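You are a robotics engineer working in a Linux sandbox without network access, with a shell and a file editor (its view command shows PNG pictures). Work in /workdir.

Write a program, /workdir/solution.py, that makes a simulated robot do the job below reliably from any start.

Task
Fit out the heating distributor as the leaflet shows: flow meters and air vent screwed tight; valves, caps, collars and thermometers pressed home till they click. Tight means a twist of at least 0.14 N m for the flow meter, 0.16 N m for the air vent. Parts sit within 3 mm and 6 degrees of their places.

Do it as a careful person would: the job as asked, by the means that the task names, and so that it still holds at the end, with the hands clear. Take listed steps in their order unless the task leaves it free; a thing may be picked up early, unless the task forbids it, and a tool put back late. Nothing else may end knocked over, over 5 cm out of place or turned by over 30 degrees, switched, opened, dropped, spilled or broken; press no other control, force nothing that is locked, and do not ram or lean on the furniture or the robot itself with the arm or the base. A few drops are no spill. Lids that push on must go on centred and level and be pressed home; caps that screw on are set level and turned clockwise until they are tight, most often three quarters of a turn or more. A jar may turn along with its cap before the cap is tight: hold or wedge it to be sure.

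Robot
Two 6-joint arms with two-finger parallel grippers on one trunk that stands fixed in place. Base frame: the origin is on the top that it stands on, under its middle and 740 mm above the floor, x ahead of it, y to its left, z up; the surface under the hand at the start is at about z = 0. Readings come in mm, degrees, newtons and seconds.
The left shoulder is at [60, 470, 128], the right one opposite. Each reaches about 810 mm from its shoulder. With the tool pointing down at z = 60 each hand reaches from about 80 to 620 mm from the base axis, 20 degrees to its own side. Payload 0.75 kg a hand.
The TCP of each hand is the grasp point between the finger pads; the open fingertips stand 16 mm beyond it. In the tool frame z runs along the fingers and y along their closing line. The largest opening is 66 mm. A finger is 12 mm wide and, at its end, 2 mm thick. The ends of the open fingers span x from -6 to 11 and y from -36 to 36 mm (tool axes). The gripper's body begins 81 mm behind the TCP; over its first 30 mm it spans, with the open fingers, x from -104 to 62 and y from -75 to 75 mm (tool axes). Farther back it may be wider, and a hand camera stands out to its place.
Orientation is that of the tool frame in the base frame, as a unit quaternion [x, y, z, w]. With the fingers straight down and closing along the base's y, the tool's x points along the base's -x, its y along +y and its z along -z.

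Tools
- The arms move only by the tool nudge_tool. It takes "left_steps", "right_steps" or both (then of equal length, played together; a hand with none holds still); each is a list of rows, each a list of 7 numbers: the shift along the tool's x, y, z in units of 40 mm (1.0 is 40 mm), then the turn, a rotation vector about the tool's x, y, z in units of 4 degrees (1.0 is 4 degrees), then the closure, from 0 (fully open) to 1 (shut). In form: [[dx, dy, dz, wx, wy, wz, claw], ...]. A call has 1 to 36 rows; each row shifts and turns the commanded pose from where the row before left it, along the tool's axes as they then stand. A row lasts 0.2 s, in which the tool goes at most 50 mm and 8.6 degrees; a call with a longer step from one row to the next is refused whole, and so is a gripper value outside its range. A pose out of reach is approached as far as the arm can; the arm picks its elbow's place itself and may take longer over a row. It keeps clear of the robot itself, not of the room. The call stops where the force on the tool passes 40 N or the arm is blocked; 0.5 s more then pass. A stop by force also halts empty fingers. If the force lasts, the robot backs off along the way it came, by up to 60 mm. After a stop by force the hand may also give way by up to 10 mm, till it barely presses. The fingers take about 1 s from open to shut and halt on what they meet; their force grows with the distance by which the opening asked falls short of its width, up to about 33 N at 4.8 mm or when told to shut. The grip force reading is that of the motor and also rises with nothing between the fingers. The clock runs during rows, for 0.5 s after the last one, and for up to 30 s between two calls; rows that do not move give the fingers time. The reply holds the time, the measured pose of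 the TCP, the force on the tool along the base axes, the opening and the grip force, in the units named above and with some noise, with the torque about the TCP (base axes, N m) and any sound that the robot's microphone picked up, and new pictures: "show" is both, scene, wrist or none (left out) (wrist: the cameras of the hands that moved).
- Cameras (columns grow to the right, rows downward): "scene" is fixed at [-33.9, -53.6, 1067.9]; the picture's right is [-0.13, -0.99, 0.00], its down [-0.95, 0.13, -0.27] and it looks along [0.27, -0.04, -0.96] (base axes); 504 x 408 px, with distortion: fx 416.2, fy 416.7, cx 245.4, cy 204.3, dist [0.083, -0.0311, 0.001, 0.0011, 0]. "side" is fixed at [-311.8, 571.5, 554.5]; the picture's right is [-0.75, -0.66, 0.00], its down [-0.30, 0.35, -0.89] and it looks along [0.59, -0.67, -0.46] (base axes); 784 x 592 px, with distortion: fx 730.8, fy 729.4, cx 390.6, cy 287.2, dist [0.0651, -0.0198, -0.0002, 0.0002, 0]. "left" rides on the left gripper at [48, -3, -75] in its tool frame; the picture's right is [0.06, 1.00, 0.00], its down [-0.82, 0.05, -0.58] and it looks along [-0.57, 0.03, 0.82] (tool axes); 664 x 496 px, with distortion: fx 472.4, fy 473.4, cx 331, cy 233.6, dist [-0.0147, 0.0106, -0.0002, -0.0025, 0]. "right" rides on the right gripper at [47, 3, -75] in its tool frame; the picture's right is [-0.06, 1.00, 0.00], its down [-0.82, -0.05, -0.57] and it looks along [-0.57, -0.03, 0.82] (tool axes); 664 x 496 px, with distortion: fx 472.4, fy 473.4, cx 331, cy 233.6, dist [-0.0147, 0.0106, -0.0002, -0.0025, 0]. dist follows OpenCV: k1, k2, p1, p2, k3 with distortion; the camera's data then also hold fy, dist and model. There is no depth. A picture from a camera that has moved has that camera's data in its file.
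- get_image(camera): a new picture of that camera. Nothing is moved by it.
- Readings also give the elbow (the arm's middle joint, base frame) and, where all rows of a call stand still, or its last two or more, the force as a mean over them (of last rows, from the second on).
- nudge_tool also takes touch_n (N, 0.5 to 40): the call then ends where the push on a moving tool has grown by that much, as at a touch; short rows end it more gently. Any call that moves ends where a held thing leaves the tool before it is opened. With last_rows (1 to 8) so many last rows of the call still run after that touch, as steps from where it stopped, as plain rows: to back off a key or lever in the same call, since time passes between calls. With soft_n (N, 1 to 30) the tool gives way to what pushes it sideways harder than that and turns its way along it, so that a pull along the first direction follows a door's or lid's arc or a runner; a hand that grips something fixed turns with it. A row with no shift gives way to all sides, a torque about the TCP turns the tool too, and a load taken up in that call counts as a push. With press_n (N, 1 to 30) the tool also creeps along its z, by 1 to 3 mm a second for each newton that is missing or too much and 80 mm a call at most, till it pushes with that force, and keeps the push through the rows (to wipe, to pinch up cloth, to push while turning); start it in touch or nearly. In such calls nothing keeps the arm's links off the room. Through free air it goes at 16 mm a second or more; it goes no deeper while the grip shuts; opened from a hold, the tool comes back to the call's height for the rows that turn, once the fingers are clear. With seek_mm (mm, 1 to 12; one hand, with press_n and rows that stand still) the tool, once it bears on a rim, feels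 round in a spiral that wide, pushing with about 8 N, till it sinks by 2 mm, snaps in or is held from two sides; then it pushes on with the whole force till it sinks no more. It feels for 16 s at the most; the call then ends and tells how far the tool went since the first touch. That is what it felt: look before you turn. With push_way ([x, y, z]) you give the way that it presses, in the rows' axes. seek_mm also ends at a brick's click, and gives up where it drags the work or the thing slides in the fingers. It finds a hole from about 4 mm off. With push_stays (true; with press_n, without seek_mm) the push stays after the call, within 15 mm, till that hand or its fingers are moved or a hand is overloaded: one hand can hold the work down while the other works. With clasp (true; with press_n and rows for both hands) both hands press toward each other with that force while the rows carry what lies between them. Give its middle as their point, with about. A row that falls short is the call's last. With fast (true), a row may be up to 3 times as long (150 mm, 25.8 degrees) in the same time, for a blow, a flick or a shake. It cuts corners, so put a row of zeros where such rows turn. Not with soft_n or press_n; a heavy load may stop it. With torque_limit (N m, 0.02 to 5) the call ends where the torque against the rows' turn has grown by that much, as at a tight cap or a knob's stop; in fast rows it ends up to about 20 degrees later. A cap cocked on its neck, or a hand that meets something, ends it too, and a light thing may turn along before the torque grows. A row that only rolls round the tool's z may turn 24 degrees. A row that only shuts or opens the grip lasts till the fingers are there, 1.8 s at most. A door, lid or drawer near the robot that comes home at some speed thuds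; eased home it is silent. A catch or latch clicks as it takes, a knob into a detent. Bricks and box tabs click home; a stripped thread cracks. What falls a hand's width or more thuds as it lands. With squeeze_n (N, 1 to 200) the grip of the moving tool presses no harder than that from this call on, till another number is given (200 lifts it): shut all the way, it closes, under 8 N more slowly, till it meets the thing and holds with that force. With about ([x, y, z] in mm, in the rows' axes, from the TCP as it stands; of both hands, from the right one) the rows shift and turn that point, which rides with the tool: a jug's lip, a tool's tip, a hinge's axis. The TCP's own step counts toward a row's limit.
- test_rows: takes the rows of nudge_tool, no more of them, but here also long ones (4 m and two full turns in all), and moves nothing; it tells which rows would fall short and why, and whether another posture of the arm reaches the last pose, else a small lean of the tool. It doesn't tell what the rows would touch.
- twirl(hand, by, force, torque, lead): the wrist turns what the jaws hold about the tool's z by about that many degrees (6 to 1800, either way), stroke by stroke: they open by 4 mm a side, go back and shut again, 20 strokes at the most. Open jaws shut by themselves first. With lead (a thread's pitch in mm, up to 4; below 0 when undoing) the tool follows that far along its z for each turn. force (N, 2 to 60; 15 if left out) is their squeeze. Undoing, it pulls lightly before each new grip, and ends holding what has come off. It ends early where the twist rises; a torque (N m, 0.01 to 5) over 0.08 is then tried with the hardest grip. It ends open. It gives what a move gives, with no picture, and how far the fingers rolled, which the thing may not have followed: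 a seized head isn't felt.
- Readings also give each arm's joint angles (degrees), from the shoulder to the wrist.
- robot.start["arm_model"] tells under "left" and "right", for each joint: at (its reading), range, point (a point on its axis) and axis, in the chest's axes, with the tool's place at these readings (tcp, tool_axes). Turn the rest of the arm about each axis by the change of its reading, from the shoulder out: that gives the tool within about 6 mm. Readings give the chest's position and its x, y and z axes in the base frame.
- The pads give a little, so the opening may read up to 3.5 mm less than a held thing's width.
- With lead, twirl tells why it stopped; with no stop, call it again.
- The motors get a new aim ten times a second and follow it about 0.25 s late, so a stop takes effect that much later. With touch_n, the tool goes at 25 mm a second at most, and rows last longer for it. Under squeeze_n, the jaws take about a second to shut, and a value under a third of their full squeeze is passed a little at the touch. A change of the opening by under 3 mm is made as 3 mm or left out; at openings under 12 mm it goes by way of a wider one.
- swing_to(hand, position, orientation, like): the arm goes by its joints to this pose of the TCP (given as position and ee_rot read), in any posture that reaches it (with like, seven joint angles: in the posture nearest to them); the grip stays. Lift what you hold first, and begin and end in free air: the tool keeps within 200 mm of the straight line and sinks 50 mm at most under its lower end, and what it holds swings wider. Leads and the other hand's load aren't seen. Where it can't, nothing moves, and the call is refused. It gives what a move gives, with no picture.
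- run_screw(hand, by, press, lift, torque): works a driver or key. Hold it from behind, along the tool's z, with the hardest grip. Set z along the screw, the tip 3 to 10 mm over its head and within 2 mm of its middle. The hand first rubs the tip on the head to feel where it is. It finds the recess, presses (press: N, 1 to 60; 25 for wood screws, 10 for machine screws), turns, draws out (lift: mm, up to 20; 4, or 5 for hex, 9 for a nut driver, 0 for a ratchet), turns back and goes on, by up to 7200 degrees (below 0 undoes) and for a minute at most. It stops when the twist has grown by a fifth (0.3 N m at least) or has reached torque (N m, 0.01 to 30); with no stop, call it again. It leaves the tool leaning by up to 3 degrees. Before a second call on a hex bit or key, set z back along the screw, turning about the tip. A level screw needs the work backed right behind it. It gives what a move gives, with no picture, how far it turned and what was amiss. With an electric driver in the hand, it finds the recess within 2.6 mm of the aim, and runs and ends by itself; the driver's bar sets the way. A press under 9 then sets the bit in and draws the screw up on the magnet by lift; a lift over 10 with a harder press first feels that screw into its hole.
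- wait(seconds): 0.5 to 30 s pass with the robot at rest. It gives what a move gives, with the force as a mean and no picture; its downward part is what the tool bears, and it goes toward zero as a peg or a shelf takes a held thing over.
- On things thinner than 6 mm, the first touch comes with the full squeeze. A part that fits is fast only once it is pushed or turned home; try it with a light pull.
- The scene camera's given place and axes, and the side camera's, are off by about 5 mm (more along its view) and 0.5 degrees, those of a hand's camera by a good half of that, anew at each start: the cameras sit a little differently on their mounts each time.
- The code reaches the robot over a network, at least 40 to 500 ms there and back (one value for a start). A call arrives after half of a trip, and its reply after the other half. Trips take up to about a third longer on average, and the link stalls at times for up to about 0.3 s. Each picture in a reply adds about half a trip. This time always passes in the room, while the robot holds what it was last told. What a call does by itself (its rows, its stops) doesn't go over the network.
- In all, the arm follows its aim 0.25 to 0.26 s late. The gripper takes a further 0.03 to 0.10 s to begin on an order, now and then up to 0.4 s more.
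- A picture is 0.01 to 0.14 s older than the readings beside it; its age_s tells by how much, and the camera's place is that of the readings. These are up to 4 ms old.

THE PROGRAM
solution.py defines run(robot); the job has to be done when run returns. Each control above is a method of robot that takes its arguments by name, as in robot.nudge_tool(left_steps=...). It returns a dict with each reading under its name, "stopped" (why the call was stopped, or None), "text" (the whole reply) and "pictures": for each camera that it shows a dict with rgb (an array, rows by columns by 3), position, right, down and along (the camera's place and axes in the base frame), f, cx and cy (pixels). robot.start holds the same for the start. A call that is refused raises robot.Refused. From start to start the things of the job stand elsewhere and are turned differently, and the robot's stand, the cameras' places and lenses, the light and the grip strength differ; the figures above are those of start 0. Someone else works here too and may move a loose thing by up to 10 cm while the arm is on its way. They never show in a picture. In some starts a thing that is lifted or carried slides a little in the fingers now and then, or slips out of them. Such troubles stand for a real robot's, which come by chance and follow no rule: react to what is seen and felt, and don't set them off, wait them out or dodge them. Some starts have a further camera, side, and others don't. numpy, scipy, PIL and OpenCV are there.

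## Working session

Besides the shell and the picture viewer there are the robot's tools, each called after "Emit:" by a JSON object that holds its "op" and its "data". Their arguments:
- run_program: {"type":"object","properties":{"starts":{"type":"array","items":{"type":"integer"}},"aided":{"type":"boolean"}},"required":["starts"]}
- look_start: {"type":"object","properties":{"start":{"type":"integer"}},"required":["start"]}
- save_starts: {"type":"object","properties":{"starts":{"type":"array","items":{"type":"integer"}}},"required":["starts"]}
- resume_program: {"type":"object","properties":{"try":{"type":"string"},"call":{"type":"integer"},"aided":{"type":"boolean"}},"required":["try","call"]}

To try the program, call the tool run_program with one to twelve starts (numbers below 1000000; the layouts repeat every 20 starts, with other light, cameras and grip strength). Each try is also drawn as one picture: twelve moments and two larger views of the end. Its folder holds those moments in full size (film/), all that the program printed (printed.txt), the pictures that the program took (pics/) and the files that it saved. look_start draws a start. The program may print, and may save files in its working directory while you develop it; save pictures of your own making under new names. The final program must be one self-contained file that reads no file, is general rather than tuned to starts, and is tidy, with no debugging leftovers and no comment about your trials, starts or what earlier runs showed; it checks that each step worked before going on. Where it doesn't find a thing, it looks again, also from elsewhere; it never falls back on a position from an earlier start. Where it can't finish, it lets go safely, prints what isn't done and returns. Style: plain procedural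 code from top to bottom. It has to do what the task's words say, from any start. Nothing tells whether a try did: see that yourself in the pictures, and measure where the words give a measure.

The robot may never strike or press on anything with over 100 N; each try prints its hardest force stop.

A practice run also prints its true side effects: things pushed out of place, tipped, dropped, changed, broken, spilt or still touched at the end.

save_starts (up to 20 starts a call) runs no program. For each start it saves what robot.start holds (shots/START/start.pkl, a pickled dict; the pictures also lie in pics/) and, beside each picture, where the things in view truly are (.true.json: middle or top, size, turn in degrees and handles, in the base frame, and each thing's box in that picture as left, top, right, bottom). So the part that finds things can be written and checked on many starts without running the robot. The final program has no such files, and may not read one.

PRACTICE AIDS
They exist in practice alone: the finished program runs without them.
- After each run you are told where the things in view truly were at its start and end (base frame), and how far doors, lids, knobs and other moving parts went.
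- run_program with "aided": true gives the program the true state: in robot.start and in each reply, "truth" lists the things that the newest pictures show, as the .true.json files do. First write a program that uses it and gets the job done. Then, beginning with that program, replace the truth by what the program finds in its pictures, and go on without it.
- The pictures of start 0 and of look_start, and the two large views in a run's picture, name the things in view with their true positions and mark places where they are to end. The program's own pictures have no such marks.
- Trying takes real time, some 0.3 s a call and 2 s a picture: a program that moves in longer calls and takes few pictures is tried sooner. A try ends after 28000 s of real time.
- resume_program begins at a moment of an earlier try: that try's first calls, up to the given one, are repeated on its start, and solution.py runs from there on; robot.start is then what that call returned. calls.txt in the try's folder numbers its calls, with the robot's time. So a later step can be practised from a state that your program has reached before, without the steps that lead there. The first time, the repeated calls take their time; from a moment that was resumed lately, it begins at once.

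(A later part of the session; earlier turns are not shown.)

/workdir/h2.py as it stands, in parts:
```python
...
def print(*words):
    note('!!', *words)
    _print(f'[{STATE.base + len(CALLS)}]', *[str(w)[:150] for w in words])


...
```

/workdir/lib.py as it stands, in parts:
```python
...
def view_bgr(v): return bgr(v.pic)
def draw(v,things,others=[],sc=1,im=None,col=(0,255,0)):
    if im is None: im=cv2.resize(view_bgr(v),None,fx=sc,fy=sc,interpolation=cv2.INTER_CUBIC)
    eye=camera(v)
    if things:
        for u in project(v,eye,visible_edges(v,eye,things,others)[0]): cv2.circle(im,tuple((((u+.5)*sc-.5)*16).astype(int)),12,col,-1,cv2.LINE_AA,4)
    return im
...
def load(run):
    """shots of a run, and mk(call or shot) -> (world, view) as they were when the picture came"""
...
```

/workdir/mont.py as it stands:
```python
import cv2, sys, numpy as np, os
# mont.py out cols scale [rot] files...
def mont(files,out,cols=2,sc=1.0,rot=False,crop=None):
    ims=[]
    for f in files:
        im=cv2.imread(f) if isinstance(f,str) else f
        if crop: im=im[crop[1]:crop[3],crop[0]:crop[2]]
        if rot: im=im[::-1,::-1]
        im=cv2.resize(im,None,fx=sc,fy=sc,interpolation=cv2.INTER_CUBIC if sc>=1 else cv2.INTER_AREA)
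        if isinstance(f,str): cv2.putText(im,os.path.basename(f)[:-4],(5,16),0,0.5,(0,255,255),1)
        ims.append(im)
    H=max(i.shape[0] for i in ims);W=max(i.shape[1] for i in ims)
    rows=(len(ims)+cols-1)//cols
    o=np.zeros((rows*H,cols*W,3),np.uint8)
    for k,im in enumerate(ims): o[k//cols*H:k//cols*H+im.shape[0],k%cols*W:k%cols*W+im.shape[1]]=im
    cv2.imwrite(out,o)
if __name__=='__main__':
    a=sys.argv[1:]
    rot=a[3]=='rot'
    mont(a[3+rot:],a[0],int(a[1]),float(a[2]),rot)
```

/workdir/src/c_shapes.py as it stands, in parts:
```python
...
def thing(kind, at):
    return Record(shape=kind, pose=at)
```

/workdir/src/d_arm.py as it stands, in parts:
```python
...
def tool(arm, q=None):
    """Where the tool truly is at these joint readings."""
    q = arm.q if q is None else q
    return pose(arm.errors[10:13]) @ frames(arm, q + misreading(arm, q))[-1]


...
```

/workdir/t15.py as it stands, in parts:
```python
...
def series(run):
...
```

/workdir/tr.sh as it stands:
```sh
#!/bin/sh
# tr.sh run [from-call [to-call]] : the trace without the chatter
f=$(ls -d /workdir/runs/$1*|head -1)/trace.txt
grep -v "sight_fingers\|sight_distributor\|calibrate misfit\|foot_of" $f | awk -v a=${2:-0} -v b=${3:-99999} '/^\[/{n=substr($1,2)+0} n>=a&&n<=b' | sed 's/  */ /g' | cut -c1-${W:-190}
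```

```bash
cd /workdir; cat /tmp/load.txt | sed -n 10,18p; ./tr.sh 018_start2 0 200 | grep -v "roll_by\|relax\|\* None" | sed -n 4,200p | cut -c1-150 | grep -v "cap\|valve\|blue"
```

```text
20:26:14
Mem:            3984        1004        2802          13         399        2980
 20:26:14 up  3:21,  0 users,  load average: 3.98, 1.69, 0.71
20:27:14
Mem:            3984        1076        2718          13         412        2908
 20:27:14 up  3:22,  0 users,  load average: 1.98, 1.56, 0.72
20:28:14
Mem:            3984         979        2833          13         393        3004
 20:28:14 up  3:23,  0 users,  load average: 0.89, 1.32, 0.69
[23 156s] survey_tray right [324.8 -317.6 0.3]
 air vent n [396.5 -395.3 34.5 174.3 0.5] q0.52 c0.83
 collar [254.9 -316.3 9.3 -142.7 0.8] q0.64 c0.97
 collar [254.4 -394.5 9.0 151.8 0.6] q0.60 c0.94
 flow meter [346.2 -206.7 19.4 100.5 85.1] q0.42 c0.71
 flow meter [347.3 -297.2 13.0 -80.3 97.5] q0.51 c0.77
 flow meter n [323.9 -394.7 36.5 151.9 1.6] q0.41 c0.94
 nest [324.6 -316.9 10.3 166.6 1.0] q0.47 c0.72
 nest [323.1 -241.4 7.8 -172.0 1.2] q0.35 c0.62
 red thermometer n [395.7 -239.1 22.2 34.8 1.0] q0.69 c0.80
[26 171s] survey_tray left [326.3 312.6 1.3]
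 nest [323.3 390.0 11.3 -139.7 1.4] q0.34 c0.59
 nest [327.7 235.3 6.7 -55.7 0.5] q0.54 c0.89
 nest [326.3 313.5 10.3 136.0 1.6] q0.44 c0.72
[26 171s] ## mark 26 flow meter
[26 171s] choose flow meter [347.3 -297.2 13.0 -80.3 97.5] cost 4.2 right {'lean': -65, 'spin': 180, 'station': None, 'lift': 0, 'width': np.float64(2
[28 184s] refit flow meter [346.0 -295.6 14.1 -79.9 101.4] q 0.51 c 0.53 true flow me [351.0, -296.0, 16.0] 99
[32 189s] take gap 25.4 held [15.1 0.0 4.8 0.3 115.1]
[34 200s] refit flow meter [354.4 -0.5 143.9 155.4 2.9] q 0.46 c 0.86 true flow me [356.0, 1.0, 144.0] 3
[34 200s] sight_held [14.8 -0.1 1.7 -0.3 117.8]
[34 200s] refit distributor [314.1 2.5 -1.9] q 0.59 c 0.71 
[37 204s] lower flow meter True foot [0.4 -0.4 79.0] rest 79.5 q [79.0 55.0 58.0 -68.0 79.0 -63.0] true flow me [356.0, 3.0, 111.0] 0
[40 208s] ## mark 40 flow meter
[40 208s] free_rolls left (-30, 150)
[44 227s] refit distributor [313.6 3.2 -1.8] q 0.50 c 0.64 
[44 227s] refit flow meter [353.9 1.7 109.4 177.9 0.3] q 0.47 c 0.93 true flow me [356.0, 3.0, 111.0] 0
[44 227s] check_seat off [0.3 -0.1 -1.1 -0.0 -0.3]
[46 231s] come_down left err [0.4 -1.6 8.1 -0.8 -0.6 -0.4] q [-59.0 56.0 31.0 2.0 92.0 -30.0]
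[88 297s] ## mark 88 flow meter
[88 297s] choose flow meter [346.2 -206.7 19.4 100.5 85.1] cost 2.9 right {'lean': -105, 'spin': 180, 'station': 37, 'lift': 0, 'width': np.float64(15
[90 313s] refit flow meter [346.9 -206.0 18.5 99.8 88.0] q 0.54 c 0.83 true flow me [351.0, -204.0, 19.0] 87
[94 319s] take gap 14.0 held [-1.7 0.0 7.3 0.1 75.0]
[94 319s] plan_laying [264.3 -227.9 16.0 -160.2 99.0]
[95 326s] refit flow meter [266.9 -230.7 58.4 -159.9 100.1] q 0.46 c 0.64 true flow me [271.0, -230.0, 59.0] 97
[95 326s] sight_held [-2.7 -0.0 6.3 -0.3 73.5]
[100 334s] ## mark 100 flow meter
[100 334s] choose flow meter [254.2 -210.0 15.6 -136.9 101.5] cost 2.0 right {'lean': -90, 'spin': 180, 'station': 37, 'lift': 0, 'width': np.float64(
[101 338s] refit flow meter [255.1 -209.7 15.4 -136.7 101.5] q 0.52 c 0.61 true flow me [259.0, -209.0, 16.0] 99
[105 345s] take gap 14.0 held [-0.6 0.0 11.9 -0.2 90.5]
[105 345s] plan_laying [369.6 -287.4 16.0 -179.5 99.0]
[106 349s] refit flow meter [368.7 -286.7 61.7 -179.6 96.8] q 0.50 c 0.77 true flow me [373.0, -285.0, 61.0] 96
[106 349s] sight_held [-2.3 -0.0 8.2 0.1 92.4]
[111 358s] ## mark 111 flow meter
[111 358s] choose flow meter [369.6 -287.4 16.0 -179.5 99.0] cost 3.0 right {'lean': -45, 'spin': 180, 'station': None, 'lift': 0, 'width': np.float64
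[112 365s] refit flow meter [371.7 -292.6 15.5 176.4 99.8] q 0.50 c 0.79 true flow me [374.0, -290.0, 16.0] 99
[116 371s] take gap 25.7 held [11.8 0.0 1.1 0.1 135.2]
[118 380s] refit flow meter [350.5 -56.2 142.4 144.5 1.4] q 0.42 c 0.83 true flow me [352.0, -54.0, 144.0] 2
[118 380s] sight_held [11.0 -0.4 0.8 -0.8 136.1]
[118 380s] refit distributor [314.0 2.2 -2.0] q 0.56 c 0.72 
[121 384s] lower flow meter True foot [0.2 -0.0 77.8] rest 79.5 q [73.0 40.0 73.0 -51.0 68.0 -70.0] true flow me [354.0, -53.0, 111.0] 0
[124 388s] ## mark 124 flow meter
[124 388s] free_rolls right (-150, 40)
[125 392s] refit distributor [313.6 2.5 -2.1] q 0.51 c 0.79 
[125 392s] refit flow meter [351.6 -54.9 109.4 26.5 1.8] q 0.51 c 0.88 true flow me [354.0, -53.0, 111.0] 0
[125 392s] check_seat off [0.0 0.0 -1.1 -0.8 1.6]
[127 396s] come_down right err [-2.3 -1.8 3.6 0.1 0.1 -0.5] q [57.0 43.0 55.0 -3.0 81.0 -149.0]
[154 441s] advance raised Setback('the fingers did not get the flow meter')
[154 441s] !! Setback: the fingers did not get the flow meter
[160 463s] survey_tray right [324.8 -317.6 0.3]
 air vent n [396.5 -395.3 34.5 174.3 0.5] q0.52 c0.83
 collar [254.9 -316.3 9.3 -142.7 0.8] q0.64 c0.97
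 collar [254.4 -394.5 9.0 151.8 0.6] q0.60 c0.94
 flow meter n [323.9 -394.7 36.5 151.9 1.6] q0.41 c0.94
 nest [324.6 -316.9 10.3 166.6 1.0] q0.47 c0.72
 nest [323.1 -241.4 7.8 -172.0 1.2] q0.35 c0.62
 red thermometer n [395.7 -239.1 22.2 34.8 1.0] q0.69 c0.80
[160 463s] ## mark 160 flow meter
[160 463s] free_rolls right (-150, 30)
[161 473s] refit distributor [314.7 1.8 -2.1] q 0.50 c 0.87 
[161 473s] refit flow meter [352.5 -55.8 104.5 29.2 2.1] q 0.48 c 0.88 true flow me [355.0, -54.0, 106.0] 0
[161 473s] check_seat off [-0.1 -0.1 -1.6 -1.0 1.8]
[163 476s] come_down right err [1.9 0.9 10.0 0.9 -0.9 -0.1] q [56.0 43.0 54.0 -4.0 80.0 -150.0]
[180 502s] ## mark 180 flow meter
[180 502s] choose flow meter [323.9 -394.7 36.5 151.9 1.6] cost 0.9 right {'lean': 25, 'spin': 60, 'station': None, 'lift': 0, 'width': np.float64(26.
[181 510s] refit flow meter [322.7 -398.7 35.4 110.0 1.5] q 0.25 c 0.86 true flow me [330.0, -393.0, 37.0] 0
[181 510s] take raised Setback('the flow meter is not where it was')
[181 510s] advance raised Setback('the flow meter is not where it was')
[181 510s] !! Setback: the flow meter is not where it was
[187 531s] survey_tray right [324.5 -318.5 0.3]
 air vent n [396.5 -395.3 34.5 174.3 0.5] q0.52 c0.83
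 collar [254.9 -316.3 9.3 -142.7 0.8] q0.64 c0.97
 collar [254.4 -394.5 9.0 151.8 0.6] q0.60 c0.94
 nest [324.6 -316.9 10.3 166.6 1.0] q0.47 c0.72
 nest [323.1 -241.4 7.8 -172.0 1.2] q0.35 c0.62
 nest [322.7 -398.7 10.0 0.0 0.0] q0.00 c0.00
 red thermometer n [395.7 -239.1 22.2 34.8 1.0] q0.69 c0.80
[187 531s] ## mark 187 flow meter
```

```bash
cd /workdir; cat > t17.py <<'EOF'
from lib import *
# t17.py run call [run call ...] : pictures with the believed things drawn
ims=[]
for run,call in zip(sys.argv[1::2],sys.argv[2::2]):
    shots,mk=load(run);w,v=mk(int(call))
    im=view_bgr(v)
    things=[t for t in w.things]+[w.distributor]+([thing(v.arm.held.shape,tool(v.arm)@v.arm.held.pose)] if v.arm.held else [])
    im=draw(v,things,im=im)
    cv2.putText(im,f'{run} {v.call}',(5,15),0,.5,(0,255,255),1);ims.append(im)
if len(ims)%2 and len(ims)>1: ims.append(0*ims[0])
cv2.imwrite('v/a.png',ims[0] if len(ims)==1 else np.vstack([np.hstack(ims[i:i+2]) for i in range(0,len(ims),2)]))
EOF
grep -h "refit flow" runs/018_start3/trace.txt | tail -1;  grep -h -B3 "not where" runs/018_start4/trace.txt | head -4 | cut -c1-200; python3 t17.py 018_start2 181 018_start3 149 018_start4 40 018_start7 42
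```

```text
[149 469s]   refit flow meter [323.5 -395.6 33.6 -137.6 1.4] q 0.25 c 0.71 true flow me [330.0, -393.0, 37.0] 0
[39 205s] ## mark 39 flow meter
[39 205s]   choose flow meter [282.1 -254.7 16.0 -165.9 99.0] cost 3.6 right {'lean': -50, 'spin': 180, 'station': None, 'lift': 0, 'width': np.float64(26.8), 'gap': np.float64(40.8)} -> (-56, 150)
[40 210s]   refit flow meter [284.6 -253.7 17.2 -147.5 103.8] q 0.19 c 0.39 true flow me [286.0, -249.0, 23.0] 72
[40 210s]   take raised Setback('the flow meter is not where it was')
```

View /workdir/v/a.png

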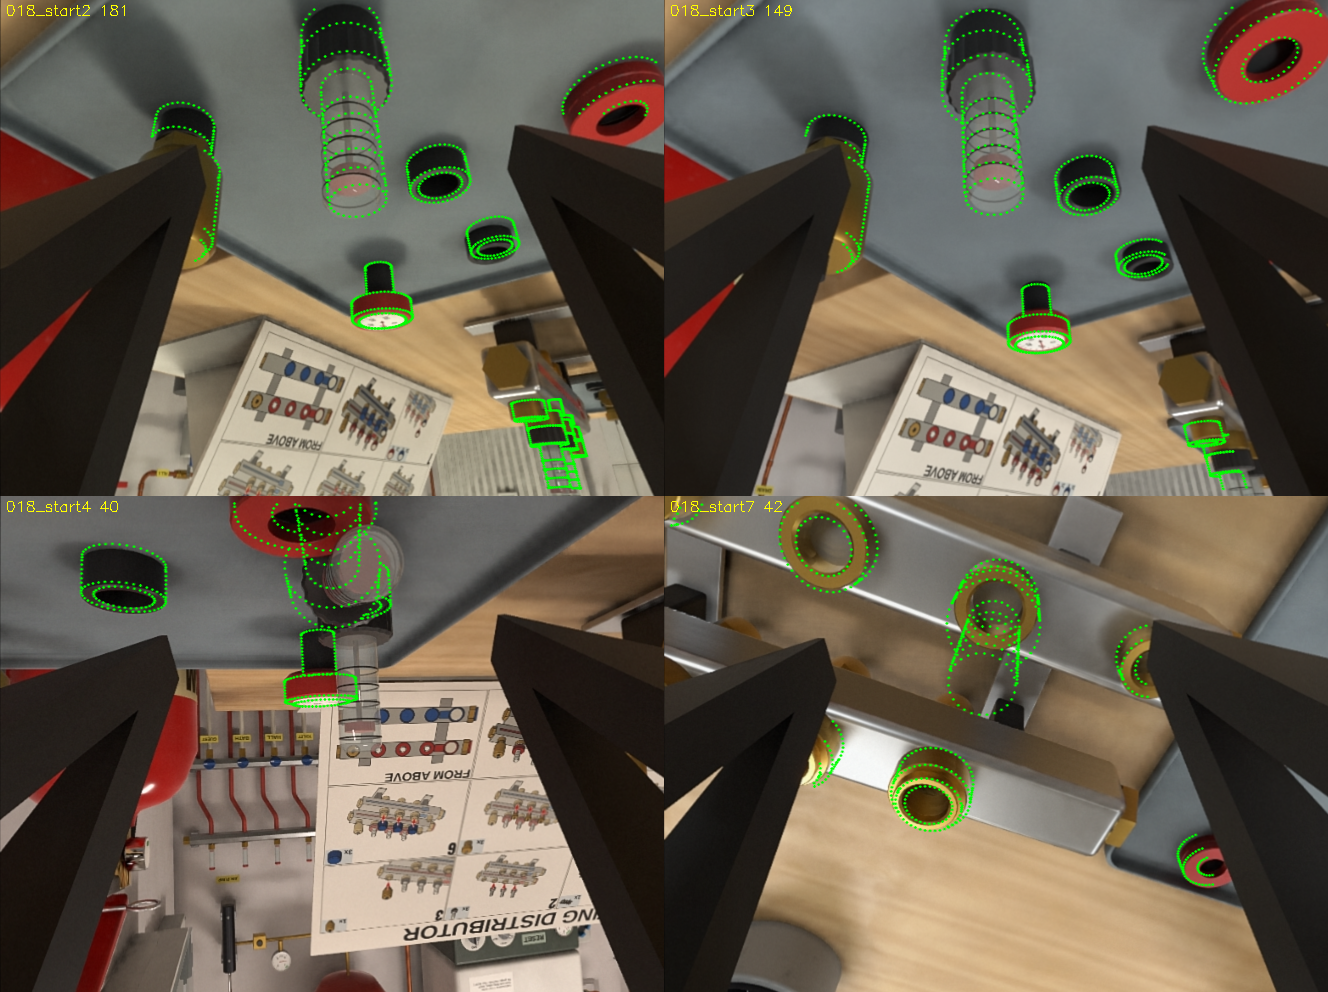

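```bash
cd /workdir; ./tr.sh 018_start7 26 42 | grep -v "^ [a-z]" | cut -c1-200; grep foot_of runs/018_start7/trace.txt | head -5; echo; ./tr.sh 018_start4 23 40 | grep -v "cap\|valve\|blue"| cut -c1-170; ./tr.sh 018_start6 23 34 | grep -v "cap\|valve\|blue"| cut -c1-170
```

```text
[26 165s] survey_tray left [336.4 312.0 -0.3]
[26 165s] ## mark 26 flow meter
[26 165s] choose flow meter [270.5 -325.8 20.1 -71.0 92.9] cost 3.1 right {'lean': -55, 'spin': 180, 'station': None, 'lift': 0, 'width': np.float64(26.8), 'gap': np.float64(40.8)} -> (-56, 
[28 175s] refit flow meter [271.3 -324.6 16.2 -70.5 98.0] q 0.54 c 0.69 true flow me [271.0, -322.0, 16.0] 99
[32 181s] take gap 25.3 held [14.0 0.0 2.1 0.2 125.1]
[34 190s] refit flow meter [374.2 -71.1 136.0 -28.1 3.9] q 0.36 c 0.94 true flow me [372.0, -68.0, 139.0] 11
[34 190s] sight_held [16.0 0.1 10.8 0.5 120.5]
[34 190s] refit distributor [323.0 -8.8 -0.1] q 0.65 c 0.92 
[35 192s] refit flow meter [363.9 -67.0 145.1 -135.2 0.3] q 0.36 c 0.95 true flow me [361.0, -64.0, 148.0] 7
[35 192s] sight_held [16.0 0.0 10.9 0.7 120.4]
[35 192s] refit distributor [322.2 -9.1 0.3] q 0.62 c 0.52 
[38 197s] lower flow meter True foot [-0.1 0.0 80.5] rest 79.5 q [75.0 54.0 57.0 -57.0 93.0 -65.0] true flow me [359.0, -62.0, 114.0] 7
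[38 197s] relax from [359.8 -63.5 94.6] F [-2.4, -5.5, 5.5]
[41 201s] ## mark 41 flow meter
[41 201s] free_rolls right (-150, 10)
[42 206s] refit distributor [323.2 -8.3 -0.6] q 0.39 c 0.52 
[42 206s] refit flow meter [364.8 -66.2 106.8 -91.2 4.4] q 0.14 c 0.21 true flow me [446.0, -111.0, 12.0] 99
[42 206s] check_seat raised Setback('the flow meter is not in its seat')
[42 206s] come_down raised Setback('the flow meter is not in its seat')
[42 206s] advance raised Setback('the flow meter is not in its seat')
[42 206s] !! Setback: the flow meter is not in its seat
[42 206s] relax from [366.7 -65.1 141.0] F [2.2, 3.4, 4.2]
[36 194s]   foot_of [0.9 0.4 88.1] F [0.9, 4.9, 4.7]
[37 196s]   foot_of [-0.3 -0.0 80.5] F [2.1, 6.5, 5.4]
[38 197s]   foot_of [-0.1 0.0 80.5] F [-2.4, -5.5, 5.5]
[38 197s]   foot_of [-0.1 0.0 80.5] F [-2.4, -5.5, 5.5]
[67 278s]   foot_of [2.1 1.5 89.4] F [0.5, 4.3, 4.8]

[24 158s] survey_tray right [327.5 -314.5 0.4]
 air vent n [399.4 -391.9 34.6 155.3 0.5] q0.56 c0.69
 collar [273.7 -262.4 7.5 -125.9 1.4] q0.69 c0.79
 collar [256.9 -392.2 9.3 -165.4 1.2] q0.60 c0.95
 collar [242.0 -327.6 8.7 -102.9 0.8] q0.72 c0.88
 flow meter [364.0 -307.0 16.5 -63.4 97.9] q0.41 c0.71
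 flow meter n [326.9 -392.3 37.1 162.3 1.3] q0.43 c0.97
 nest [327.4 -236.1 10.4 124.0 0.7] q0.36 c0.66
 nest [327.4 -314.3 9.4 -136.6 1.2] q0.51 c0.80
 red thermometer n [396.3 -236.8 24.1 32.4 1.8] q0.68 c0.88
[27 172s] survey_tray left [327.8 316.4 3.0]
 nest [324.3 394.5 7.4 -160.1 1.3] q0.32 c0.51
 nest [332.3 238.6 8.8 -167.6 0.3] q0.52 c0.92
 nest [327.0 315.9 9.9 135.7 1.3] q0.40 c0.78
[27 172s] ## mark 27 flow meter
[27 172s] choose flow meter [364.0 -307.0 16.5 -63.4 97.9] cost 1.5 right {'lean': -105, 'spin': 180, 'station': None, 'lift': 0, 'width': np.float64(26.8), 'gap': np.flo
[29 183s] refit flow meter [363.9 -307.5 17.1 -64.0 96.6] q 0.62 c 0.79 true flow me [367.0, -308.0, 16.0] 99
[33 189s] take gap 25.4 held [18.3 0.0 12.7 0.1 74.8]
[33 189s] plan_laying [282.1 -254.7 16.0 -165.9 99.0]
[34 196s] refit flow meter [283.3 -257.1 58.5 -166.2 102.3] q 0.62 c 0.87 true flow me [286.0, -258.0, 58.0] 101
[34 196s] sight_held [18.3 -0.0 12.7 0.1 71.9]
[35 198s] relax from [300.3 -249.7 14.5] F [2.9, 1.3, 13.3]
[39 205s] ## mark 39 flow meter
[39 205s] choose flow meter [282.1 -254.7 16.0 -165.9 99.0] cost 3.6 right {'lean': -50, 'spin': 180, 'station': None, 'lift': 0, 'width': np.float64(26.8), 'gap': np.flo
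[40 210s] refit flow meter [284.6 -253.7 17.2 -147.5 103.8] q 0.19 c 0.39 true flow me [286.0, -249.0, 23.0] 72
[40 210s] take raised Setback('the flow meter is not where it was')
[40 210s] advance raised Setback('the flow meter is not where it was')
[40 210s] !! Setback: the flow meter is not where it was
[40 210s] relax from [261.5 -260.4 52.7] F [-3.3, -5.9, 5.0]
[23 156s] survey_tray right [332.5 -365.6 0.5]
 air vent n [404.7 -443.3 34.1 147.2 0.4] q0.52 c0.78
 collar [247.9 -335.1 9.6 -139.2 1.3] q0.60 c0.96
 collar [254.5 -263.3 8.6 -155.9 0.7] q0.67 c0.72
 collar [262.1 -444.2 8.6 -145.6 0.7] q0.56 c0.94
 flow meter [340.7 -322.4 13.2 -4.6 99.0] q0.48 c0.81
 flow meter n [332.2 -443.4 37.3 159.1 1.1] q0.37 c0.92
 flow meter n [332.4 -365.6 35.2 -171.8 1.3] q0.38 c0.93
 nest [332.4 -287.0 7.9 -118.5 1.3] q0.52 c0.76
 red thermometer n [400.9 -287.5 23.6 35.5 1.5] q0.62 c0.85
[26 171s] survey_tray left [334.3 258.5 1.8]
 nest [336.6 180.1 6.9 168.9 0.6] q0.49 c0.78
 nest [331.8 337.2 9.1 -153.4 0.9] q0.33 c0.57
 nest [334.5 258.2 6.4 -149.5 1.2] q0.49 c0.81
[26 171s] ## mark 26 flow meter
[26 171s] choose flow meter [340.7 -322.4 13.2 -4.6 99.0] cost 5.5 right {'lean': -135, 'spin': 180, 'station': None, 'lift': 0, 'width': np.float64(26.8), 'gap': np.floa
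[29 185s] refit flow meter [340.7 -322.5 14.5 -4.4 98.7] q 0.45 c 0.87 true flow me [335.0, -324.0, 16.0] 99
[33 192s] take gap 25.3 held [14.7 0.0 19.7 -0.0 44.9]
[33 192s] plan_laying None
[33 192s] advance raised Setback('no room to put the part down')
[33 192s] !! Setback: no room to put the part down
[33 192s] relax from [328.9 -320.5 38.1] F [0.4, -1.1, -9.8]
```

```bash
cd /workdir; ./tr.sh 018_start2 125 154 | grep "roll_by\|come_d"; ./tr.sh 018_start5 100 136 | grep "roll_by\|come_d"; python3 - <<'EOF'
import pickle
from types import SimpleNamespace as Record
for r,n in(('018_start2',154),('018_start5',136)):
    C=pickle.load(open(f'/workdir/runs/{r}/calls.pkl','rb'))
    for c in C[n-5:n]:
        s='left' if 'left_steps' in c['args'] else 'right'
        print(r,c['args'][s+'_steps'][-1][-1],c['reply'][s+'_finger_gap'],c['reply'][s+'_grasp_force'],c['reply'][s+'_position'])
EOF
./tr.sh 018_start5 290 460 | grep "push\|come_d\|snap\|passed\|Setback\|check_seat" | cut -c1-130
```

```text
[127 396s] come_down right err [-2.3 -1.8 3.6 0.1 0.1 -0.5] q [57.0 43.0 55.0 -3.0 81.0 -149.0]
[130 401s] roll_by 171 -> q [56.0 44.0 55.0 -3.0 80.0 22.0] at [352.1 -55.5 106.4] twist -0.01 gap 25.4
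[135 411s] roll_by 172 -> q [56.0 44.0 54.0 -3.0 81.0 22.0] at [349.7 -58.1 107.0] twist 0.07 gap 25.4
[140 419s] roll_by 172 -> q [56.0 44.0 53.0 -3.0 82.0 22.0] at [351.6 -56.4 110.1] twist 0.05 gap 25.4
[145 428s] roll_by 172 -> q [56.0 44.0 53.0 -3.0 82.0 21.0] at [351.4 -56.8 112.2] twist 0.03 gap 25.4
[150 436s] roll_by 172 -> q [56.0 44.0 53.0 -3.0 83.0 22.0] at [351.7 -56.8 113.1] twist 0.06 gap 25.4
[100 346s] roll_by 2 -> q [54.0 41.0 59.0 0.0 77.0 -109.0] at [356.2 -65.1 104.3] twist 0.34 gap 25.4
[119 394s] come_down right err [-1.4 -1.6 -1.0 -0.4 -0.0 -0.3] q [57.0 53.0 37.0 1.0 88.0 -80.0]
[122 400s] roll_by 82 -> q [57.0 53.0 37.0 1.0 87.0 2.0] at [354.1 -8.9 110.7] twist 0.07 gap 25.4
[127 409s] roll_by 82 -> q [57.0 53.0 37.0 1.0 88.0 2.0] at [353.7 -9.7 112.6] twist 0.06 gap 25.4
[132 416s] roll_by 82 -> q [57.0 53.0 36.0 1.0 88.0 2.0] at [354.7 -8.1 115.7] twist 0.05 gap 25.4
018_start2 1.0 25.4 32.7 [353.4, -49.0, 110.9]
018_start2 0.4727272727272728 35.4 0.2 [354.1, -48.0, 111.1]
018_start2 0.4727272727272728 35.4 0.0 [354.8, -47.6, 112.1]
018_start2 0.4727272727272728 35.4 0.0 [355.1, -47.2, 112.6]
018_start2 1.0 13.5 32.6 [355.4, -47.1, 113.0]
018_start5 1.0 25.4 33.6 [357.4, -3.8, 115.0]
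018_start5 0.4727272727272728 35.3 0.1 [357.6, -3.4, 115.0]
018_start5 0.4727272727272728 35.3 0.1 [357.9, -3.1, 117.6]
018_start5 0.4727272727272728 35.3 0.0 [358.7, -1.9, 120.4]
018_start5 1.0 13.6 32.9 [357.1, -3.9, 119.6]
[291 756s] check_seat off [-0.7 0.0 -0.6 0.2 1.1]
[293 760s] come_down right err [-0.9 -0.9 2.5 -0.0 -0.2 0.0] q [50.0 33.0 69.0 1.0 77.0 -150.0]
[355 886s] check_seat off [0.1 0.1 0.5 0.8 0.4]
[357 891s] come_down right err [0.2 1.6 7.4 0.8 -0.5 -0.1] q [54.0 42.0 53.0 1.0 82.0 -49.0]
[358 892s] * snap 
[358 892s] push 5 -> tip [356.8 -59.3 102.6] tilt 0.1 F [7.3, 11.0, 18.2]
[378 946s] check_seat off [0.2 -0.1 -0.2 -0.6 -0.5]
[380 950s] come_down right err [-1.9 -1.3 2.8 0.1 0.0 0.2] q [57.0 53.0 34.0 1.0 90.0 134.0]
[381 952s] push 5 -> tip [355.3 -6.1 103.8] tilt 0.4 F [-7.6, -9.2, 7.1]
[382 953s] push 9 -> tip [355.5 -6.0 103.7] tilt 0.3 F [-2.2, -1.6, 10.7]
[383 955s] push 13 -> tip [355.3 -6.1 103.6] tilt 0.5 F [7.5, 11.5, 24.0]
[384 956s] push 17 -> tip [355.3 -6.2 103.4] tilt 0.4 F [-6.8, -9.9, 17.8]
[385 958s] * snap stopped in row 3 (right hand): the force on the tool passed its limit at 40 N (the readings are from after the s
[385 958s] push 21 -> tip [355.0 -5.8 102.7] tilt 0.3 F [2.0, 1.7, 1.0]
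[411 1038s] check_seat off [0.2 -0.2 -1.0 -1.1 0.0]
[413 1042s] come_down left err [0.9 -1.9 9.1 -1.0 -0.4 0.3] q [-55.0 44.0 49.0 -0.0 83.0 4.0]
[414 1044s] push 5 -> tip [357.4 51.5 102.9] tilt 0.3 F [4.1, -5.3, 14.3]
[415 1045s] push 9 -> tip [357.2 51.5 102.7] tilt 0.3 F [11.9, -16.0, 23.4]
[416 1046s] push 13 -> tip [357.0 51.5 102.6] tilt 0.3 F [3.6, -7.0, 21.1]
[417 1048s] * snap 
[417 1048s] push 17 -> tip [357.0 51.2 101.9] tilt 0.3 F [1.4, -3.4, 20.0]
[449 1128s] check_seat off [-1.2 2.6 3.9 3.8 1.2]
[451 1133s] come_down left err [1.2 2.1 4.7 -0.2 -0.3 -0.1] q [-63.0 35.0 65.0 0.0 77.0 -4.0]
[452 1134s] push 5 -> tip [276.9 54.1 101.3] tilt 0.3 F [-5.1, 12.3, 8.2]
[453 1136s] push 9 -> tip [276.7 53.9 101.1] tilt 0.3 F [-0.2, 3.8, 14.8]
[454 1137s] * snap 
[454 1137s] push 13 -> tip [276.7 53.5 100.2] tilt 0.3 F [6.3, -9.5, 21.9]
[460 1151s] take raised Setback('the fingers did not get the valve insert')
[460 1151s] advance raised Setback('the fingers did not get the valve insert')
[460 1151s] !! Setback: the fingers did not get the valve insert
```

```bash
cd /workdir; cat > t18.py <<'EOF'
from t15 import *
S=series(sys.argv[1]);a,b=int(sys.argv[2]),int(sys.argv[3])
C=pickle.load(open(f'runs/{sys.argv[1]}/calls.pkl','rb'))
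np.set_printoptions(formatter={'float':lambda x:f'{x:5.2f}'})
for s in S[a-1:b]:
    J=[0,1,2,4]
    print(s.k,s.side[0],s.epoch,len(s.path)-1,'dcmd',np.degrees(s.path[-1]-s.path[0])[J],'dq',np.degrees(s.q-s.q0)[J],'cmd-q',np.degrees(s.cmd-s.q)[J],'bel-q',np.degrees(s.belief-s.q)[J],'Ctau',(-s.tau*[1.33,.216,.252,5.5,1.54,5.5])[J],'S'*bool(s.stopped))
EOF
python3 t18.py 018_start5 116 136; python3 t18.py 018_start2 124 140
```

```text
116 r 1 6 dcmd [-0.08 -3.15 -3.73  5.53] dq [-0.00 -2.08 -3.07  4.79] cmd-q [-0.16 -1.06 -1.19  0.35] bel-q [ 0.00 -2.46 -0.94  0.64] Ctau [-0.36 -0.81 -0.59 -0.22] 
117 r 1 19 dcmd [-0.07 12.60 -21.26 22.47] dq [-0.14  9.90 -21.25 22.10] cmd-q [-0.10  1.64 -1.20  0.73] bel-q [ 0.22  0.13 -0.58  0.39] Ctau [ 0.23  0.30  0.14 -0.06] 
118 r 1 6 dcmd [ 0.23  2.87 -1.86  0.67] dq [ 0.26  3.02 -1.63  1.09] cmd-q [-0.13  1.49 -1.43  0.31] bel-q [ 0.14 -0.61  0.17 -0.35] Ctau [-0.85 -0.39 -1.22 -6.24] 
119 r 1 6 dcmd [-0.02  1.78  1.95 -0.77] dq [ 0.12  2.11  1.68 -0.60] cmd-q [-0.27  1.15 -1.15  0.14] bel-q [ 0.01 -0.74 -0.49 -0.04] Ctau [ 0.32 -0.65 -1.58 -7.15] 
120 r 1 2 dcmd [ 0.01 -2.38  0.10 -0.06] dq [-0.04 -0.22  0.05 -0.16] cmd-q [-0.22 -1.00 -1.10  0.25] bel-q [ 0.18 -2.53  0.21  0.01] Ctau [ 0.03 -0.08  0.80  5.18] 
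121 r 1 1 dcmd [ 0.00  0.00  0.00  0.00] dq [ 0.02  0.09 -0.34  0.23] cmd-q [-0.24 -1.09 -0.76  0.02] bel-q [ 0.12 -2.74  0.60 -0.38] Ctau [ 0.33 -0.14 -0.33 -1.25] 
122 r 1 7 dcmd [ 0.00  0.00  0.00  0.00] dq [-0.08 -0.15  0.38 -0.42] cmd-q [-0.16 -0.94 -1.13  0.44] bel-q [ 0.20 -2.58  0.22  0.04] Ctau [-0.01  0.28  1.41  7.50] 
123 r 1 1 dcmd [ 0.00  0.00  0.00  0.00] dq [ 0.02 -0.13  0.21 -0.18] cmd-q [-0.18 -0.81 -1.34  0.62] bel-q [ 0.18 -2.45  0.01  0.21] Ctau [ 0.36 -0.23  0.54  4.45] 
124 r 1 1 dcmd [-0.19  1.71 -0.29 -0.21] dq [-0.10 -0.05  0.02 -0.23] cmd-q [-0.27  0.95 -1.65  0.64] bel-q [ 0.10 -0.70 -0.27  0.21] Ctau [-0.54 -0.38 -0.65 -2.47] 
125 r 1 5 dcmd [ 0.00  0.00  0.00  0.00] dq [-0.08 -0.01 -0.33  0.35] cmd-q [-0.20  0.96 -1.32  0.28] bel-q [ 0.17 -0.69  0.06 -0.14] Ctau [-0.07  0.14  0.20  0.52] 
126 r 1 1 dcmd [ 0.00  0.00  0.00  0.00] dq [-0.00  0.04 -0.08  0.29] cmd-q [-0.20  0.92 -1.25 -0.00] bel-q [ 0.17 -0.73  0.14 -0.43] Ctau [ 0.60  0.74  0.80  1.86] 
127 r 1 7 dcmd [ 0.00  0.00  0.00  0.00] dq [ 0.10  0.09 -0.07  0.28] cmd-q [-0.30  0.83 -1.17 -0.28] bel-q [ 0.07 -0.82  0.21 -0.70] Ctau [ 0.00  0.41  0.24 -0.38] 
128 r 1 1 dcmd [ 0.00  0.00  0.00  0.00] dq [ 0.03  0.04 -0.07 -0.33] cmd-q [-0.33  0.79 -1.10  0.05] bel-q [ 0.03 -0.86  0.28 -0.37] Ctau [-0.82 -0.64 -1.38 -6.04] 
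129 r 1 1 dcmd [-0.04  0.12 -0.54  0.36] dq [-0.03 -0.04 -0.46  0.34] cmd-q [-0.34  0.94 -1.18  0.07] bel-q [ 0.03 -0.71  0.21 -0.35] Ctau [-0.28 -0.60 -1.45 -6.56] 
130 r 1 5 dcmd [ 0.00  0.00  0.00  0.00] dq [ 0.03 -0.00 -0.16 -0.09] cmd-q [-0.37  0.94 -1.02  0.16] bel-q [-0.00 -0.71  0.37 -0.27] Ctau [-0.49  0.56  0.76  2.41] 
131 r 1 1 dcmd [ 0.00  0.00  0.00  0.00] dq [ 0.05 -0.04  0.11  0.40] cmd-q [-0.42  0.98 -1.14 -0.24] bel-q [-0.05 -0.67  0.26 -0.66] Ctau [-0.21  0.05 -0.44 -2.76] 
132 r 1 7 dcmd [ 0.00  0.00  0.00  0.00] dq [-0.03  0.13 -0.18 -0.12] cmd-q [-0.38  0.85 -0.96 -0.12] bel-q [-0.01 -0.80  0.44 -0.55] Ctau [ 0.14  0.83  0.79  1.32] 
133 r 1 1 dcmd [ 0.00  0.00  0.00  0.00] dq [ 0.03  0.03 -0.05 -0.08] cmd-q [-0.41  0.82 -0.91 -0.04] bel-q [-0.04 -0.83  0.49 -0.47] Ctau [-0.25 -0.13 -0.56 -3.29] 
134 r 1 1 dcmd [ 0.04  0.10 -0.77  0.47] dq [-0.00 -0.14 -0.23  0.12] cmd-q [-0.37  1.06 -1.44  0.31] bel-q [ 0.00 -0.61 -0.02 -0.13] Ctau [-0.37 -0.74 -1.59 -6.96] 
135 r 1 5 dcmd [ 0.00  0.00  0.00  0.00] dq [-0.01  0.11 -0.72  0.27] cmd-q [-0.36  0.95 -0.72  0.04] bel-q [ 0.02 -0.72  0.70 -0.41] Ctau [ 0.02  0.11 -0.18 -1.64] 
136 r 1 1 dcmd [ 0.00  0.00  0.00  0.00] dq [-0.01 -0.02  0.16  0.58] cmd-q [-0.35  0.97 -0.89 -0.54] bel-q [ 0.02 -0.70  0.53 -0.98] Ctau [-0.29  1.10  0.85  0.76] 
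124 r 0 6 dcmd [ 1.38 -3.36 -2.81  3.95] dq [ 1.22 -2.32 -2.13  3.45] cmd-q [ 0.02 -1.39 -0.63  0.27] bel-q [ 0.17 -2.38 -0.95  0.82] Ctau [ 1.12 -0.71 -0.48  0.69] 
125 r 0 16 dcmd [-18.02  2.78 -15.95  8.92] dq [-18.08  0.52 -16.71  9.00] cmd-q [ 0.07  0.87  0.13  0.19] bel-q [ 0.12  0.04 -0.30  0.30] Ctau [ 0.62  0.41  0.47  1.21] 
126 r 0 6 dcmd [ 0.23  2.77 -1.34  0.48] dq [ 0.14  2.47 -0.54  0.28] cmd-q [ 0.17  1.16 -0.67  0.39] bel-q [ 0.24 -0.05 -0.53  0.33] Ctau [ 0.68  0.13 -0.26 -2.04] 
127 r 0 6 dcmd [ 0.09  2.41  1.31  0.17] dq [ 0.15  2.34  0.87  0.31] cmd-q [ 0.11  1.23 -0.23  0.25] bel-q [ 0.09 -0.26 -0.38  0.02] Ctau [-0.11  0.38  0.28  0.01] 
128 r 0 3 dcmd [-0.00  0.41 -0.00  0.00] dq [ 0.06  0.65 -0.00  0.08] cmd-q [ 0.05  0.99 -0.23  0.17] bel-q [ 0.08 -0.60  0.26  0.06] Ctau [ 0.40 -0.09 -0.55 -2.29] 
129 r 0 1 dcmd [ 0.00  0.00  0.00  0.00] dq [ 0.10  0.06 -0.09  0.11] cmd-q [-0.05  0.93 -0.14  0.06] bel-q [ 0.04 -0.42  0.34  0.03] Ctau [ 0.65  0.18 -0.25 -1.57] 
130 r 0 13 dcmd [ 0.00  0.00  0.00  0.00] dq [-0.28  0.21 -0.20 -0.69] cmd-q [ 0.24  0.72  0.06  0.76] bel-q [ 0.32 -0.63  0.54  0.72] Ctau [ 1.00  0.27  0.60  2.80] 
131 r 0 1 dcmd [ 0.00  0.00  0.00  0.00] dq [ 0.21 -0.01  0.13  0.38] cmd-q [ 0.03  0.73 -0.07  0.38] bel-q [ 0.11 -0.62  0.41  0.35] Ctau [-0.07  0.36  0.49  1.71] 
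132 r 0 1 dcmd [-0.11 -0.06 -0.66 -0.35] dq [-0.08  0.05 -0.60  0.39] cmd-q [-0.00  0.62 -0.13 -0.36] bel-q [ 0.08 -0.73  0.35 -0.39] Ctau [ 0.20 -0.50 -1.38 -5.15] 
133 r 0 9 dcmd [ 0.00  0.00  0.00  0.00] dq [ 0.03  0.04  0.03 -0.31] cmd-q [-0.03  0.58 -0.16 -0.05] bel-q [ 0.06 -0.77  0.32 -0.08] Ctau [ 0.11  0.25  0.23  0.20] 
134 r 0 1 dcmd [ 0.00  0.00  0.00  0.00] dq [-0.13  0.01  0.03  0.10] cmd-q [ 0.11  0.58 -0.20 -0.15] bel-q [ 0.19 -0.78  0.29 -0.18] Ctau [ 0.05 -0.01 -0.73 -3.46] 
135 r 0 13 dcmd [ 0.00  0.00  0.00  0.00] dq [-0.02 -0.05  0.25  0.64] cmd-q [ 0.13  0.62 -0.45 -0.79] bel-q [ 0.21 -0.73  0.04 -0.83] Ctau [ 0.75  0.09 -0.79 -4.64] 
136 r 0 1 dcmd [ 0.00  0.00  0.00  0.00] dq [ 0.01  0.05 -0.37 -0.09] cmd-q [ 0.12  0.57 -0.07 -0.70] bel-q [ 0.21 -0.78  0.41 -0.74] Ctau [ 0.38 -0.36 -1.20 -5.45] 
137 r 0 1 dcmd [-0.20  0.10 -0.67  0.74] dq [ 0.05 -0.03 -0.36 -0.02] cmd-q [-0.13  0.71 -0.38  0.05] bel-q [-0.05 -0.65  0.11  0.01] Ctau [-0.01 -0.39 -1.26 -4.92] 
138 r 0 9 dcmd [ 0.00  0.00  0.00  0.00] dq [-0.05  0.12 -0.42  0.44] cmd-q [-0.09  0.59  0.04 -0.39] bel-q [-0.00 -0.77  0.53 -0.43] Ctau [ 0.08 -0.40 -1.30 -5.10] 
139 r 0 1 dcmd [ 0.00  0.00  0.00  0.00] dq [-0.04 -0.03  0.18 -0.32] cmd-q [-0.04  0.61 -0.15 -0.07] bel-q [ 0.04 -0.74  0.35 -0.11] Ctau [-0.90  1.09  1.37  2.83] 
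140 r 0 13 dcmd [ 0.00  0.00  0.00  0.00] dq [-0.02  0.05  0.08  0.30] cmd-q [-0.03  0.57 -0.23 -0.37] bel-q [ 0.06 -0.79  0.26 -0.41] Ctau [-0.90  0.52  0.26 -0.88] 
```

```bash
cd /workdir; cat > t19.py <<'EOF'
from t15 import *
np.set_printoptions(formatter={'float':lambda x:f'{x:5.1f}'})
for run in sys.argv[1:]:
    S=series(run);rows={}
    for s in S:
        key=(s.side[0],int(np.degrees(s.q[1])//15)*15,int(np.degrees(s.q[2])//20)*20,int(np.degrees(s.q[4])//25)*25)
        rows.setdefault(key,[]).append(s.tau[4])
    print(run,' '.join(f'{k[0]}{k[1]}/{k[2]}/{k[3]}:{np.sqrt(np.mean(np.square(v))):.1f}({len(v)})' for k,v in sorted(rows.items()) if len(v)>2))
EOF
python3 t19.py 017_start0 017_start1 018_start2 018_start3 018_start5 018_start7; python3 t18.py 017_start0 52 66
```

```text
017_start0 l-15/80/75:1.5(3) l-15/100/75:0.6(24) l30/40/75:3.6(3) l45/20/75:3.5(128) l45/20/100:4.9(22) l45/40/75:2.4(200) r-30/100/75:2.3(45) r-15/100/75:2.2(25) r-15/120/25:0.2(7) r-15/120/50:1.4(4) r0/80/75:2.9(22) r0/100/25:0.8(7) r0/100/50:0.9(14) r0/120/25:0.5(12) r15/60/75:1.4(3) r15/80/50:0.8(22) r15/100/25:0.5(6) r15/120/25:0.7(3) r15/120/50:0.6(3) r30/40/50:1.4(16) r30/40/75:1.2(72) r30/60/50:1.1(31) r30/60/75:0.8(31) r45/40/75:1.9(9)
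017_start1 l-15/100/75:1.4(6) l30/60/50:1.1(32) l30/60/75:0.9(5) l45/40/75:1.5(31) r-30/100/75:2.3(27) r-15/80/75:2.6(26) r-15/100/75:1.5(5) r-15/120/25:0.2(3) r0/100/25:1.5(4) r0/100/50:1.1(3) r0/120/25:0.5(12) r15/40/75:3.6(25) r15/80/50:0.9(6) r15/100/50:0.3(6) r15/120/50:1.0(5) r30/40/50:0.5(5) r30/40/75:1.4(37) r30/60/50:1.4(8) r30/80/75:0.5(6) r45/0/100:4.5(5) r45/20/75:4.0(82) r45/20/100:3.5(73) r45/40/50:1.7(15) r45/40/75:2.5(205)
018_start2 l-15/100/75:1.6(9) l0/80/50:2.1(3) l15/60/75:3.1(3) l45/20/75:3.1(46) r-30/100/75:2.0(6) r-15/100/50:1.6(9) r-15/100/75:1.5(12) r-15/120/25:0.2(3) r0/100/25:0.8(4) r0/100/50:1.5(4) r0/120/25:0.6(4) r15/60/75:2.9(5) r15/80/50:2.3(6) r15/100/25:0.4(10) r15/100/50:0.8(8) r15/120/25:0.8(4) r30/40/75:2.2(54) r30/60/50:1.5(8) r45/40/75:1.5(8)
018_start3 l-15/100/75:1.5(8) l15/60/75:2.9(3) l15/80/50:2.6(4) r-30/100/75:1.9(5) r-15/100/50:1.8(8) r-15/100/75:1.5(10) r-15/120/25:0.5(4) r-15/120/50:1.5(3) r0/80/50:1.9(3) r0/100/25:0.8(6) r0/100/50:1.1(15) r15/60/75:2.6(3) r15/80/50:2.4(3) r15/120/50:1.0(9) r30/40/75:2.3(16) r30/60/75:1.7(17) r45/40/75:1.9(56)
018_start5 l-30/100/75:2.4(5) l-15/100/50:1.5(8) l-15/100/75:1.6(13) l0/80/50:2.0(3) l0/100/50:2.1(5) l0/140/25:0.8(4) l15/60/75:2.5(5) l15/80/50:0.9(32) l15/100/25:0.7(3) l30/40/75:2.2(52) l30/60/25:1.3(18) l30/60/75:1.7(11) l30/80/0:1.0(5) l30/80/50:1.3(6) l45/40/75:2.0(11) r-30/100/75:1.8(6) r-15/100/75:1.5(11) r-15/120/25:0.2(5) r-15/120/50:0.3(4) r0/100/25:0.6(6) r0/100/50:1.7(5) r0/120/25:0.3(11) r15/60/75:2.3(8) r15/80/50:2.1(4) r15/100/50:0.6(12) r15/120/50:1.5(5) r30/40/25:0.9(3) r30/40/50:1.5(22) r30/40/75:1.6(76) r30/60/25:1.3(5) r30/60/50:1.1(9) r30/60/75:1.7(51) r45/20/75:2.6(86) r45/40/50:1.1(5) r45/40/75:2.2(18) r45/60/75:1.1(5)
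018_start7 l-15/100/75:1.3(8) l15/80/50:2.2(4) r-30/100/75:2.0(6) r-15/100/50:1.8(6) r-15/100/75:1.7(11) r-15/120/25:0.4(3) r-15/120/50:1.6(3) r0/100/50:1.2(9) r0/120/50:0.9(5) r15/60/75:3.2(5) r15/80/50:2.3(5) r15/100/25:0.3(3) r15/120/50:0.7(5) r30/40/75:1.9(60) r30/60/50:1.5(4) r45/20/75:2.9(48) r45/40/75:0.8(13) r45/60/75:1.5(4)
52 r 0 23 dcmd [-18.92 -8.95  3.25 -11.69] dq [-18.94 -11.39  2.43 -11.58] cmd-q [-0.04  0.84  0.04  0.22] bel-q [ 0.10  0.09  0.09 -0.07] Ctau [ 0.16  0.51  0.62  0.75] 
53 r 0 4 dcmd [ 0.20  1.07  4.13 -4.96] dq [ 0.09  1.04  4.03 -4.79] cmd-q [ 0.08  0.88  0.14  0.06] bel-q [ 0.28  0.13  0.08 -0.35] Ctau [ 0.54  0.57  0.65  0.75] 
54 r 0 5 dcmd [ 0.10  0.92  2.28 -3.23] dq [ 0.17  0.97  2.06 -3.06] cmd-q [ 0.01  0.82  0.35 -0.11] bel-q [ 0.10  0.01  0.23 -0.36] Ctau [-0.00  0.40  0.52  0.67] 
55 r 0 2 dcmd [-0.17 -1.10 -0.50  0.21] dq [ 0.00  0.05 -0.03  0.06] cmd-q [-0.17 -0.33 -0.12  0.04] bel-q [-0.00 -1.11 -0.40 -0.06] Ctau [-0.16 -0.06  0.12  0.68] 
56 r 0 1 dcmd [ 0.00  0.00  0.00  0.00] dq [-0.03 -0.03  0.06 -0.11] cmd-q [-0.13 -0.30 -0.17  0.15] bel-q [ 0.03 -1.08 -0.46  0.05] Ctau [ 0.10 -0.09  0.04  0.55] 
57 r 0 20 dcmd [-0.01  0.07  0.14 -0.21] dq [-0.00  0.04  0.19 -0.20] cmd-q [-0.14 -0.27 -0.22  0.14] bel-q [ 0.03 -1.12 -0.65  0.25] Ctau [ 0.43  0.05  0.44  1.43] 
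58 r 0 1 dcmd [ 0.00  0.00  0.00  0.00] dq [-0.00 -0.01 -0.01  0.02] cmd-q [-0.14 -0.26 -0.21  0.13] bel-q [ 0.03 -1.11 -0.63  0.23] Ctau [-0.07 -0.06  0.06  0.60] 
59 r 0 14 dcmd [ 0.00  0.00  0.00  0.00] dq [-0.05 -0.03  0.05 -0.19] cmd-q [-0.09 -0.23 -0.27  0.32] bel-q [ 0.09 -1.08 -0.69  0.42] Ctau [-0.70 -0.15 -0.10  0.22] 
60 r 0 1 dcmd [ 0.00  0.00  0.00  0.00] dq [-0.02 -0.04  0.07 -0.11] cmd-q [-0.07 -0.18 -0.34  0.43] bel-q [ 0.11 -1.04 -0.76  0.54] Ctau [ 0.54  0.48  1.28  3.84] 
61 r 0 20 dcmd [-0.01  0.07  0.14 -0.21] dq [ 0.07  0.12  0.08 -0.08] cmd-q [-0.14 -0.23 -0.29  0.30] bel-q [ 0.04 -1.16 -0.84  0.61] Ctau [-0.63  0.09  0.57  1.69] 
62 r 0 1 dcmd [ 0.00  0.00  0.00  0.00] dq [ 0.03 -0.00 -0.01 -0.07] cmd-q [-0.17 -0.23 -0.28  0.37] bel-q [ 0.02 -1.16 -0.84  0.69] Ctau [-0.38 -0.18 -0.24 -0.13] 
63 r 0 14 dcmd [ 0.00  0.00  0.00  0.00] dq [-0.08 -0.09  0.11 -0.14] cmd-q [-0.09 -0.14 -0.39  0.51] bel-q [ 0.09 -1.06 -0.95  0.83] Ctau [-0.38 -0.11 -0.17 -0.35] 
64 r 0 1 dcmd [ 0.00  0.00  0.00  0.00] dq [-0.02  0.06 -0.10  0.12] cmd-q [-0.07 -0.20 -0.29  0.39] bel-q [ 0.11 -1.12 -0.85  0.71] Ctau [-0.14  0.00  0.23  0.82] 
65 r 0 20 dcmd [-0.01  0.07  0.13 -0.21] dq [ 0.07  0.02  0.24 -0.25] cmd-q [-0.16 -0.14 -0.40  0.43] bel-q [ 0.04 -1.14 -1.09  0.96] Ctau [-0.11 -0.12 -0.36 -1.50] 
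66 r 0 1 dcmd [ 0.00  0.00  0.00  0.00] dq [ 0.00  0.03 -0.06 -0.18] cmd-q [-0.16 -0.17 -0.34  0.61] bel-q [ 0.04 -1.17 -1.03  1.14] Ctau [ 0.44 -0.10 -0.12  0.16] 
```

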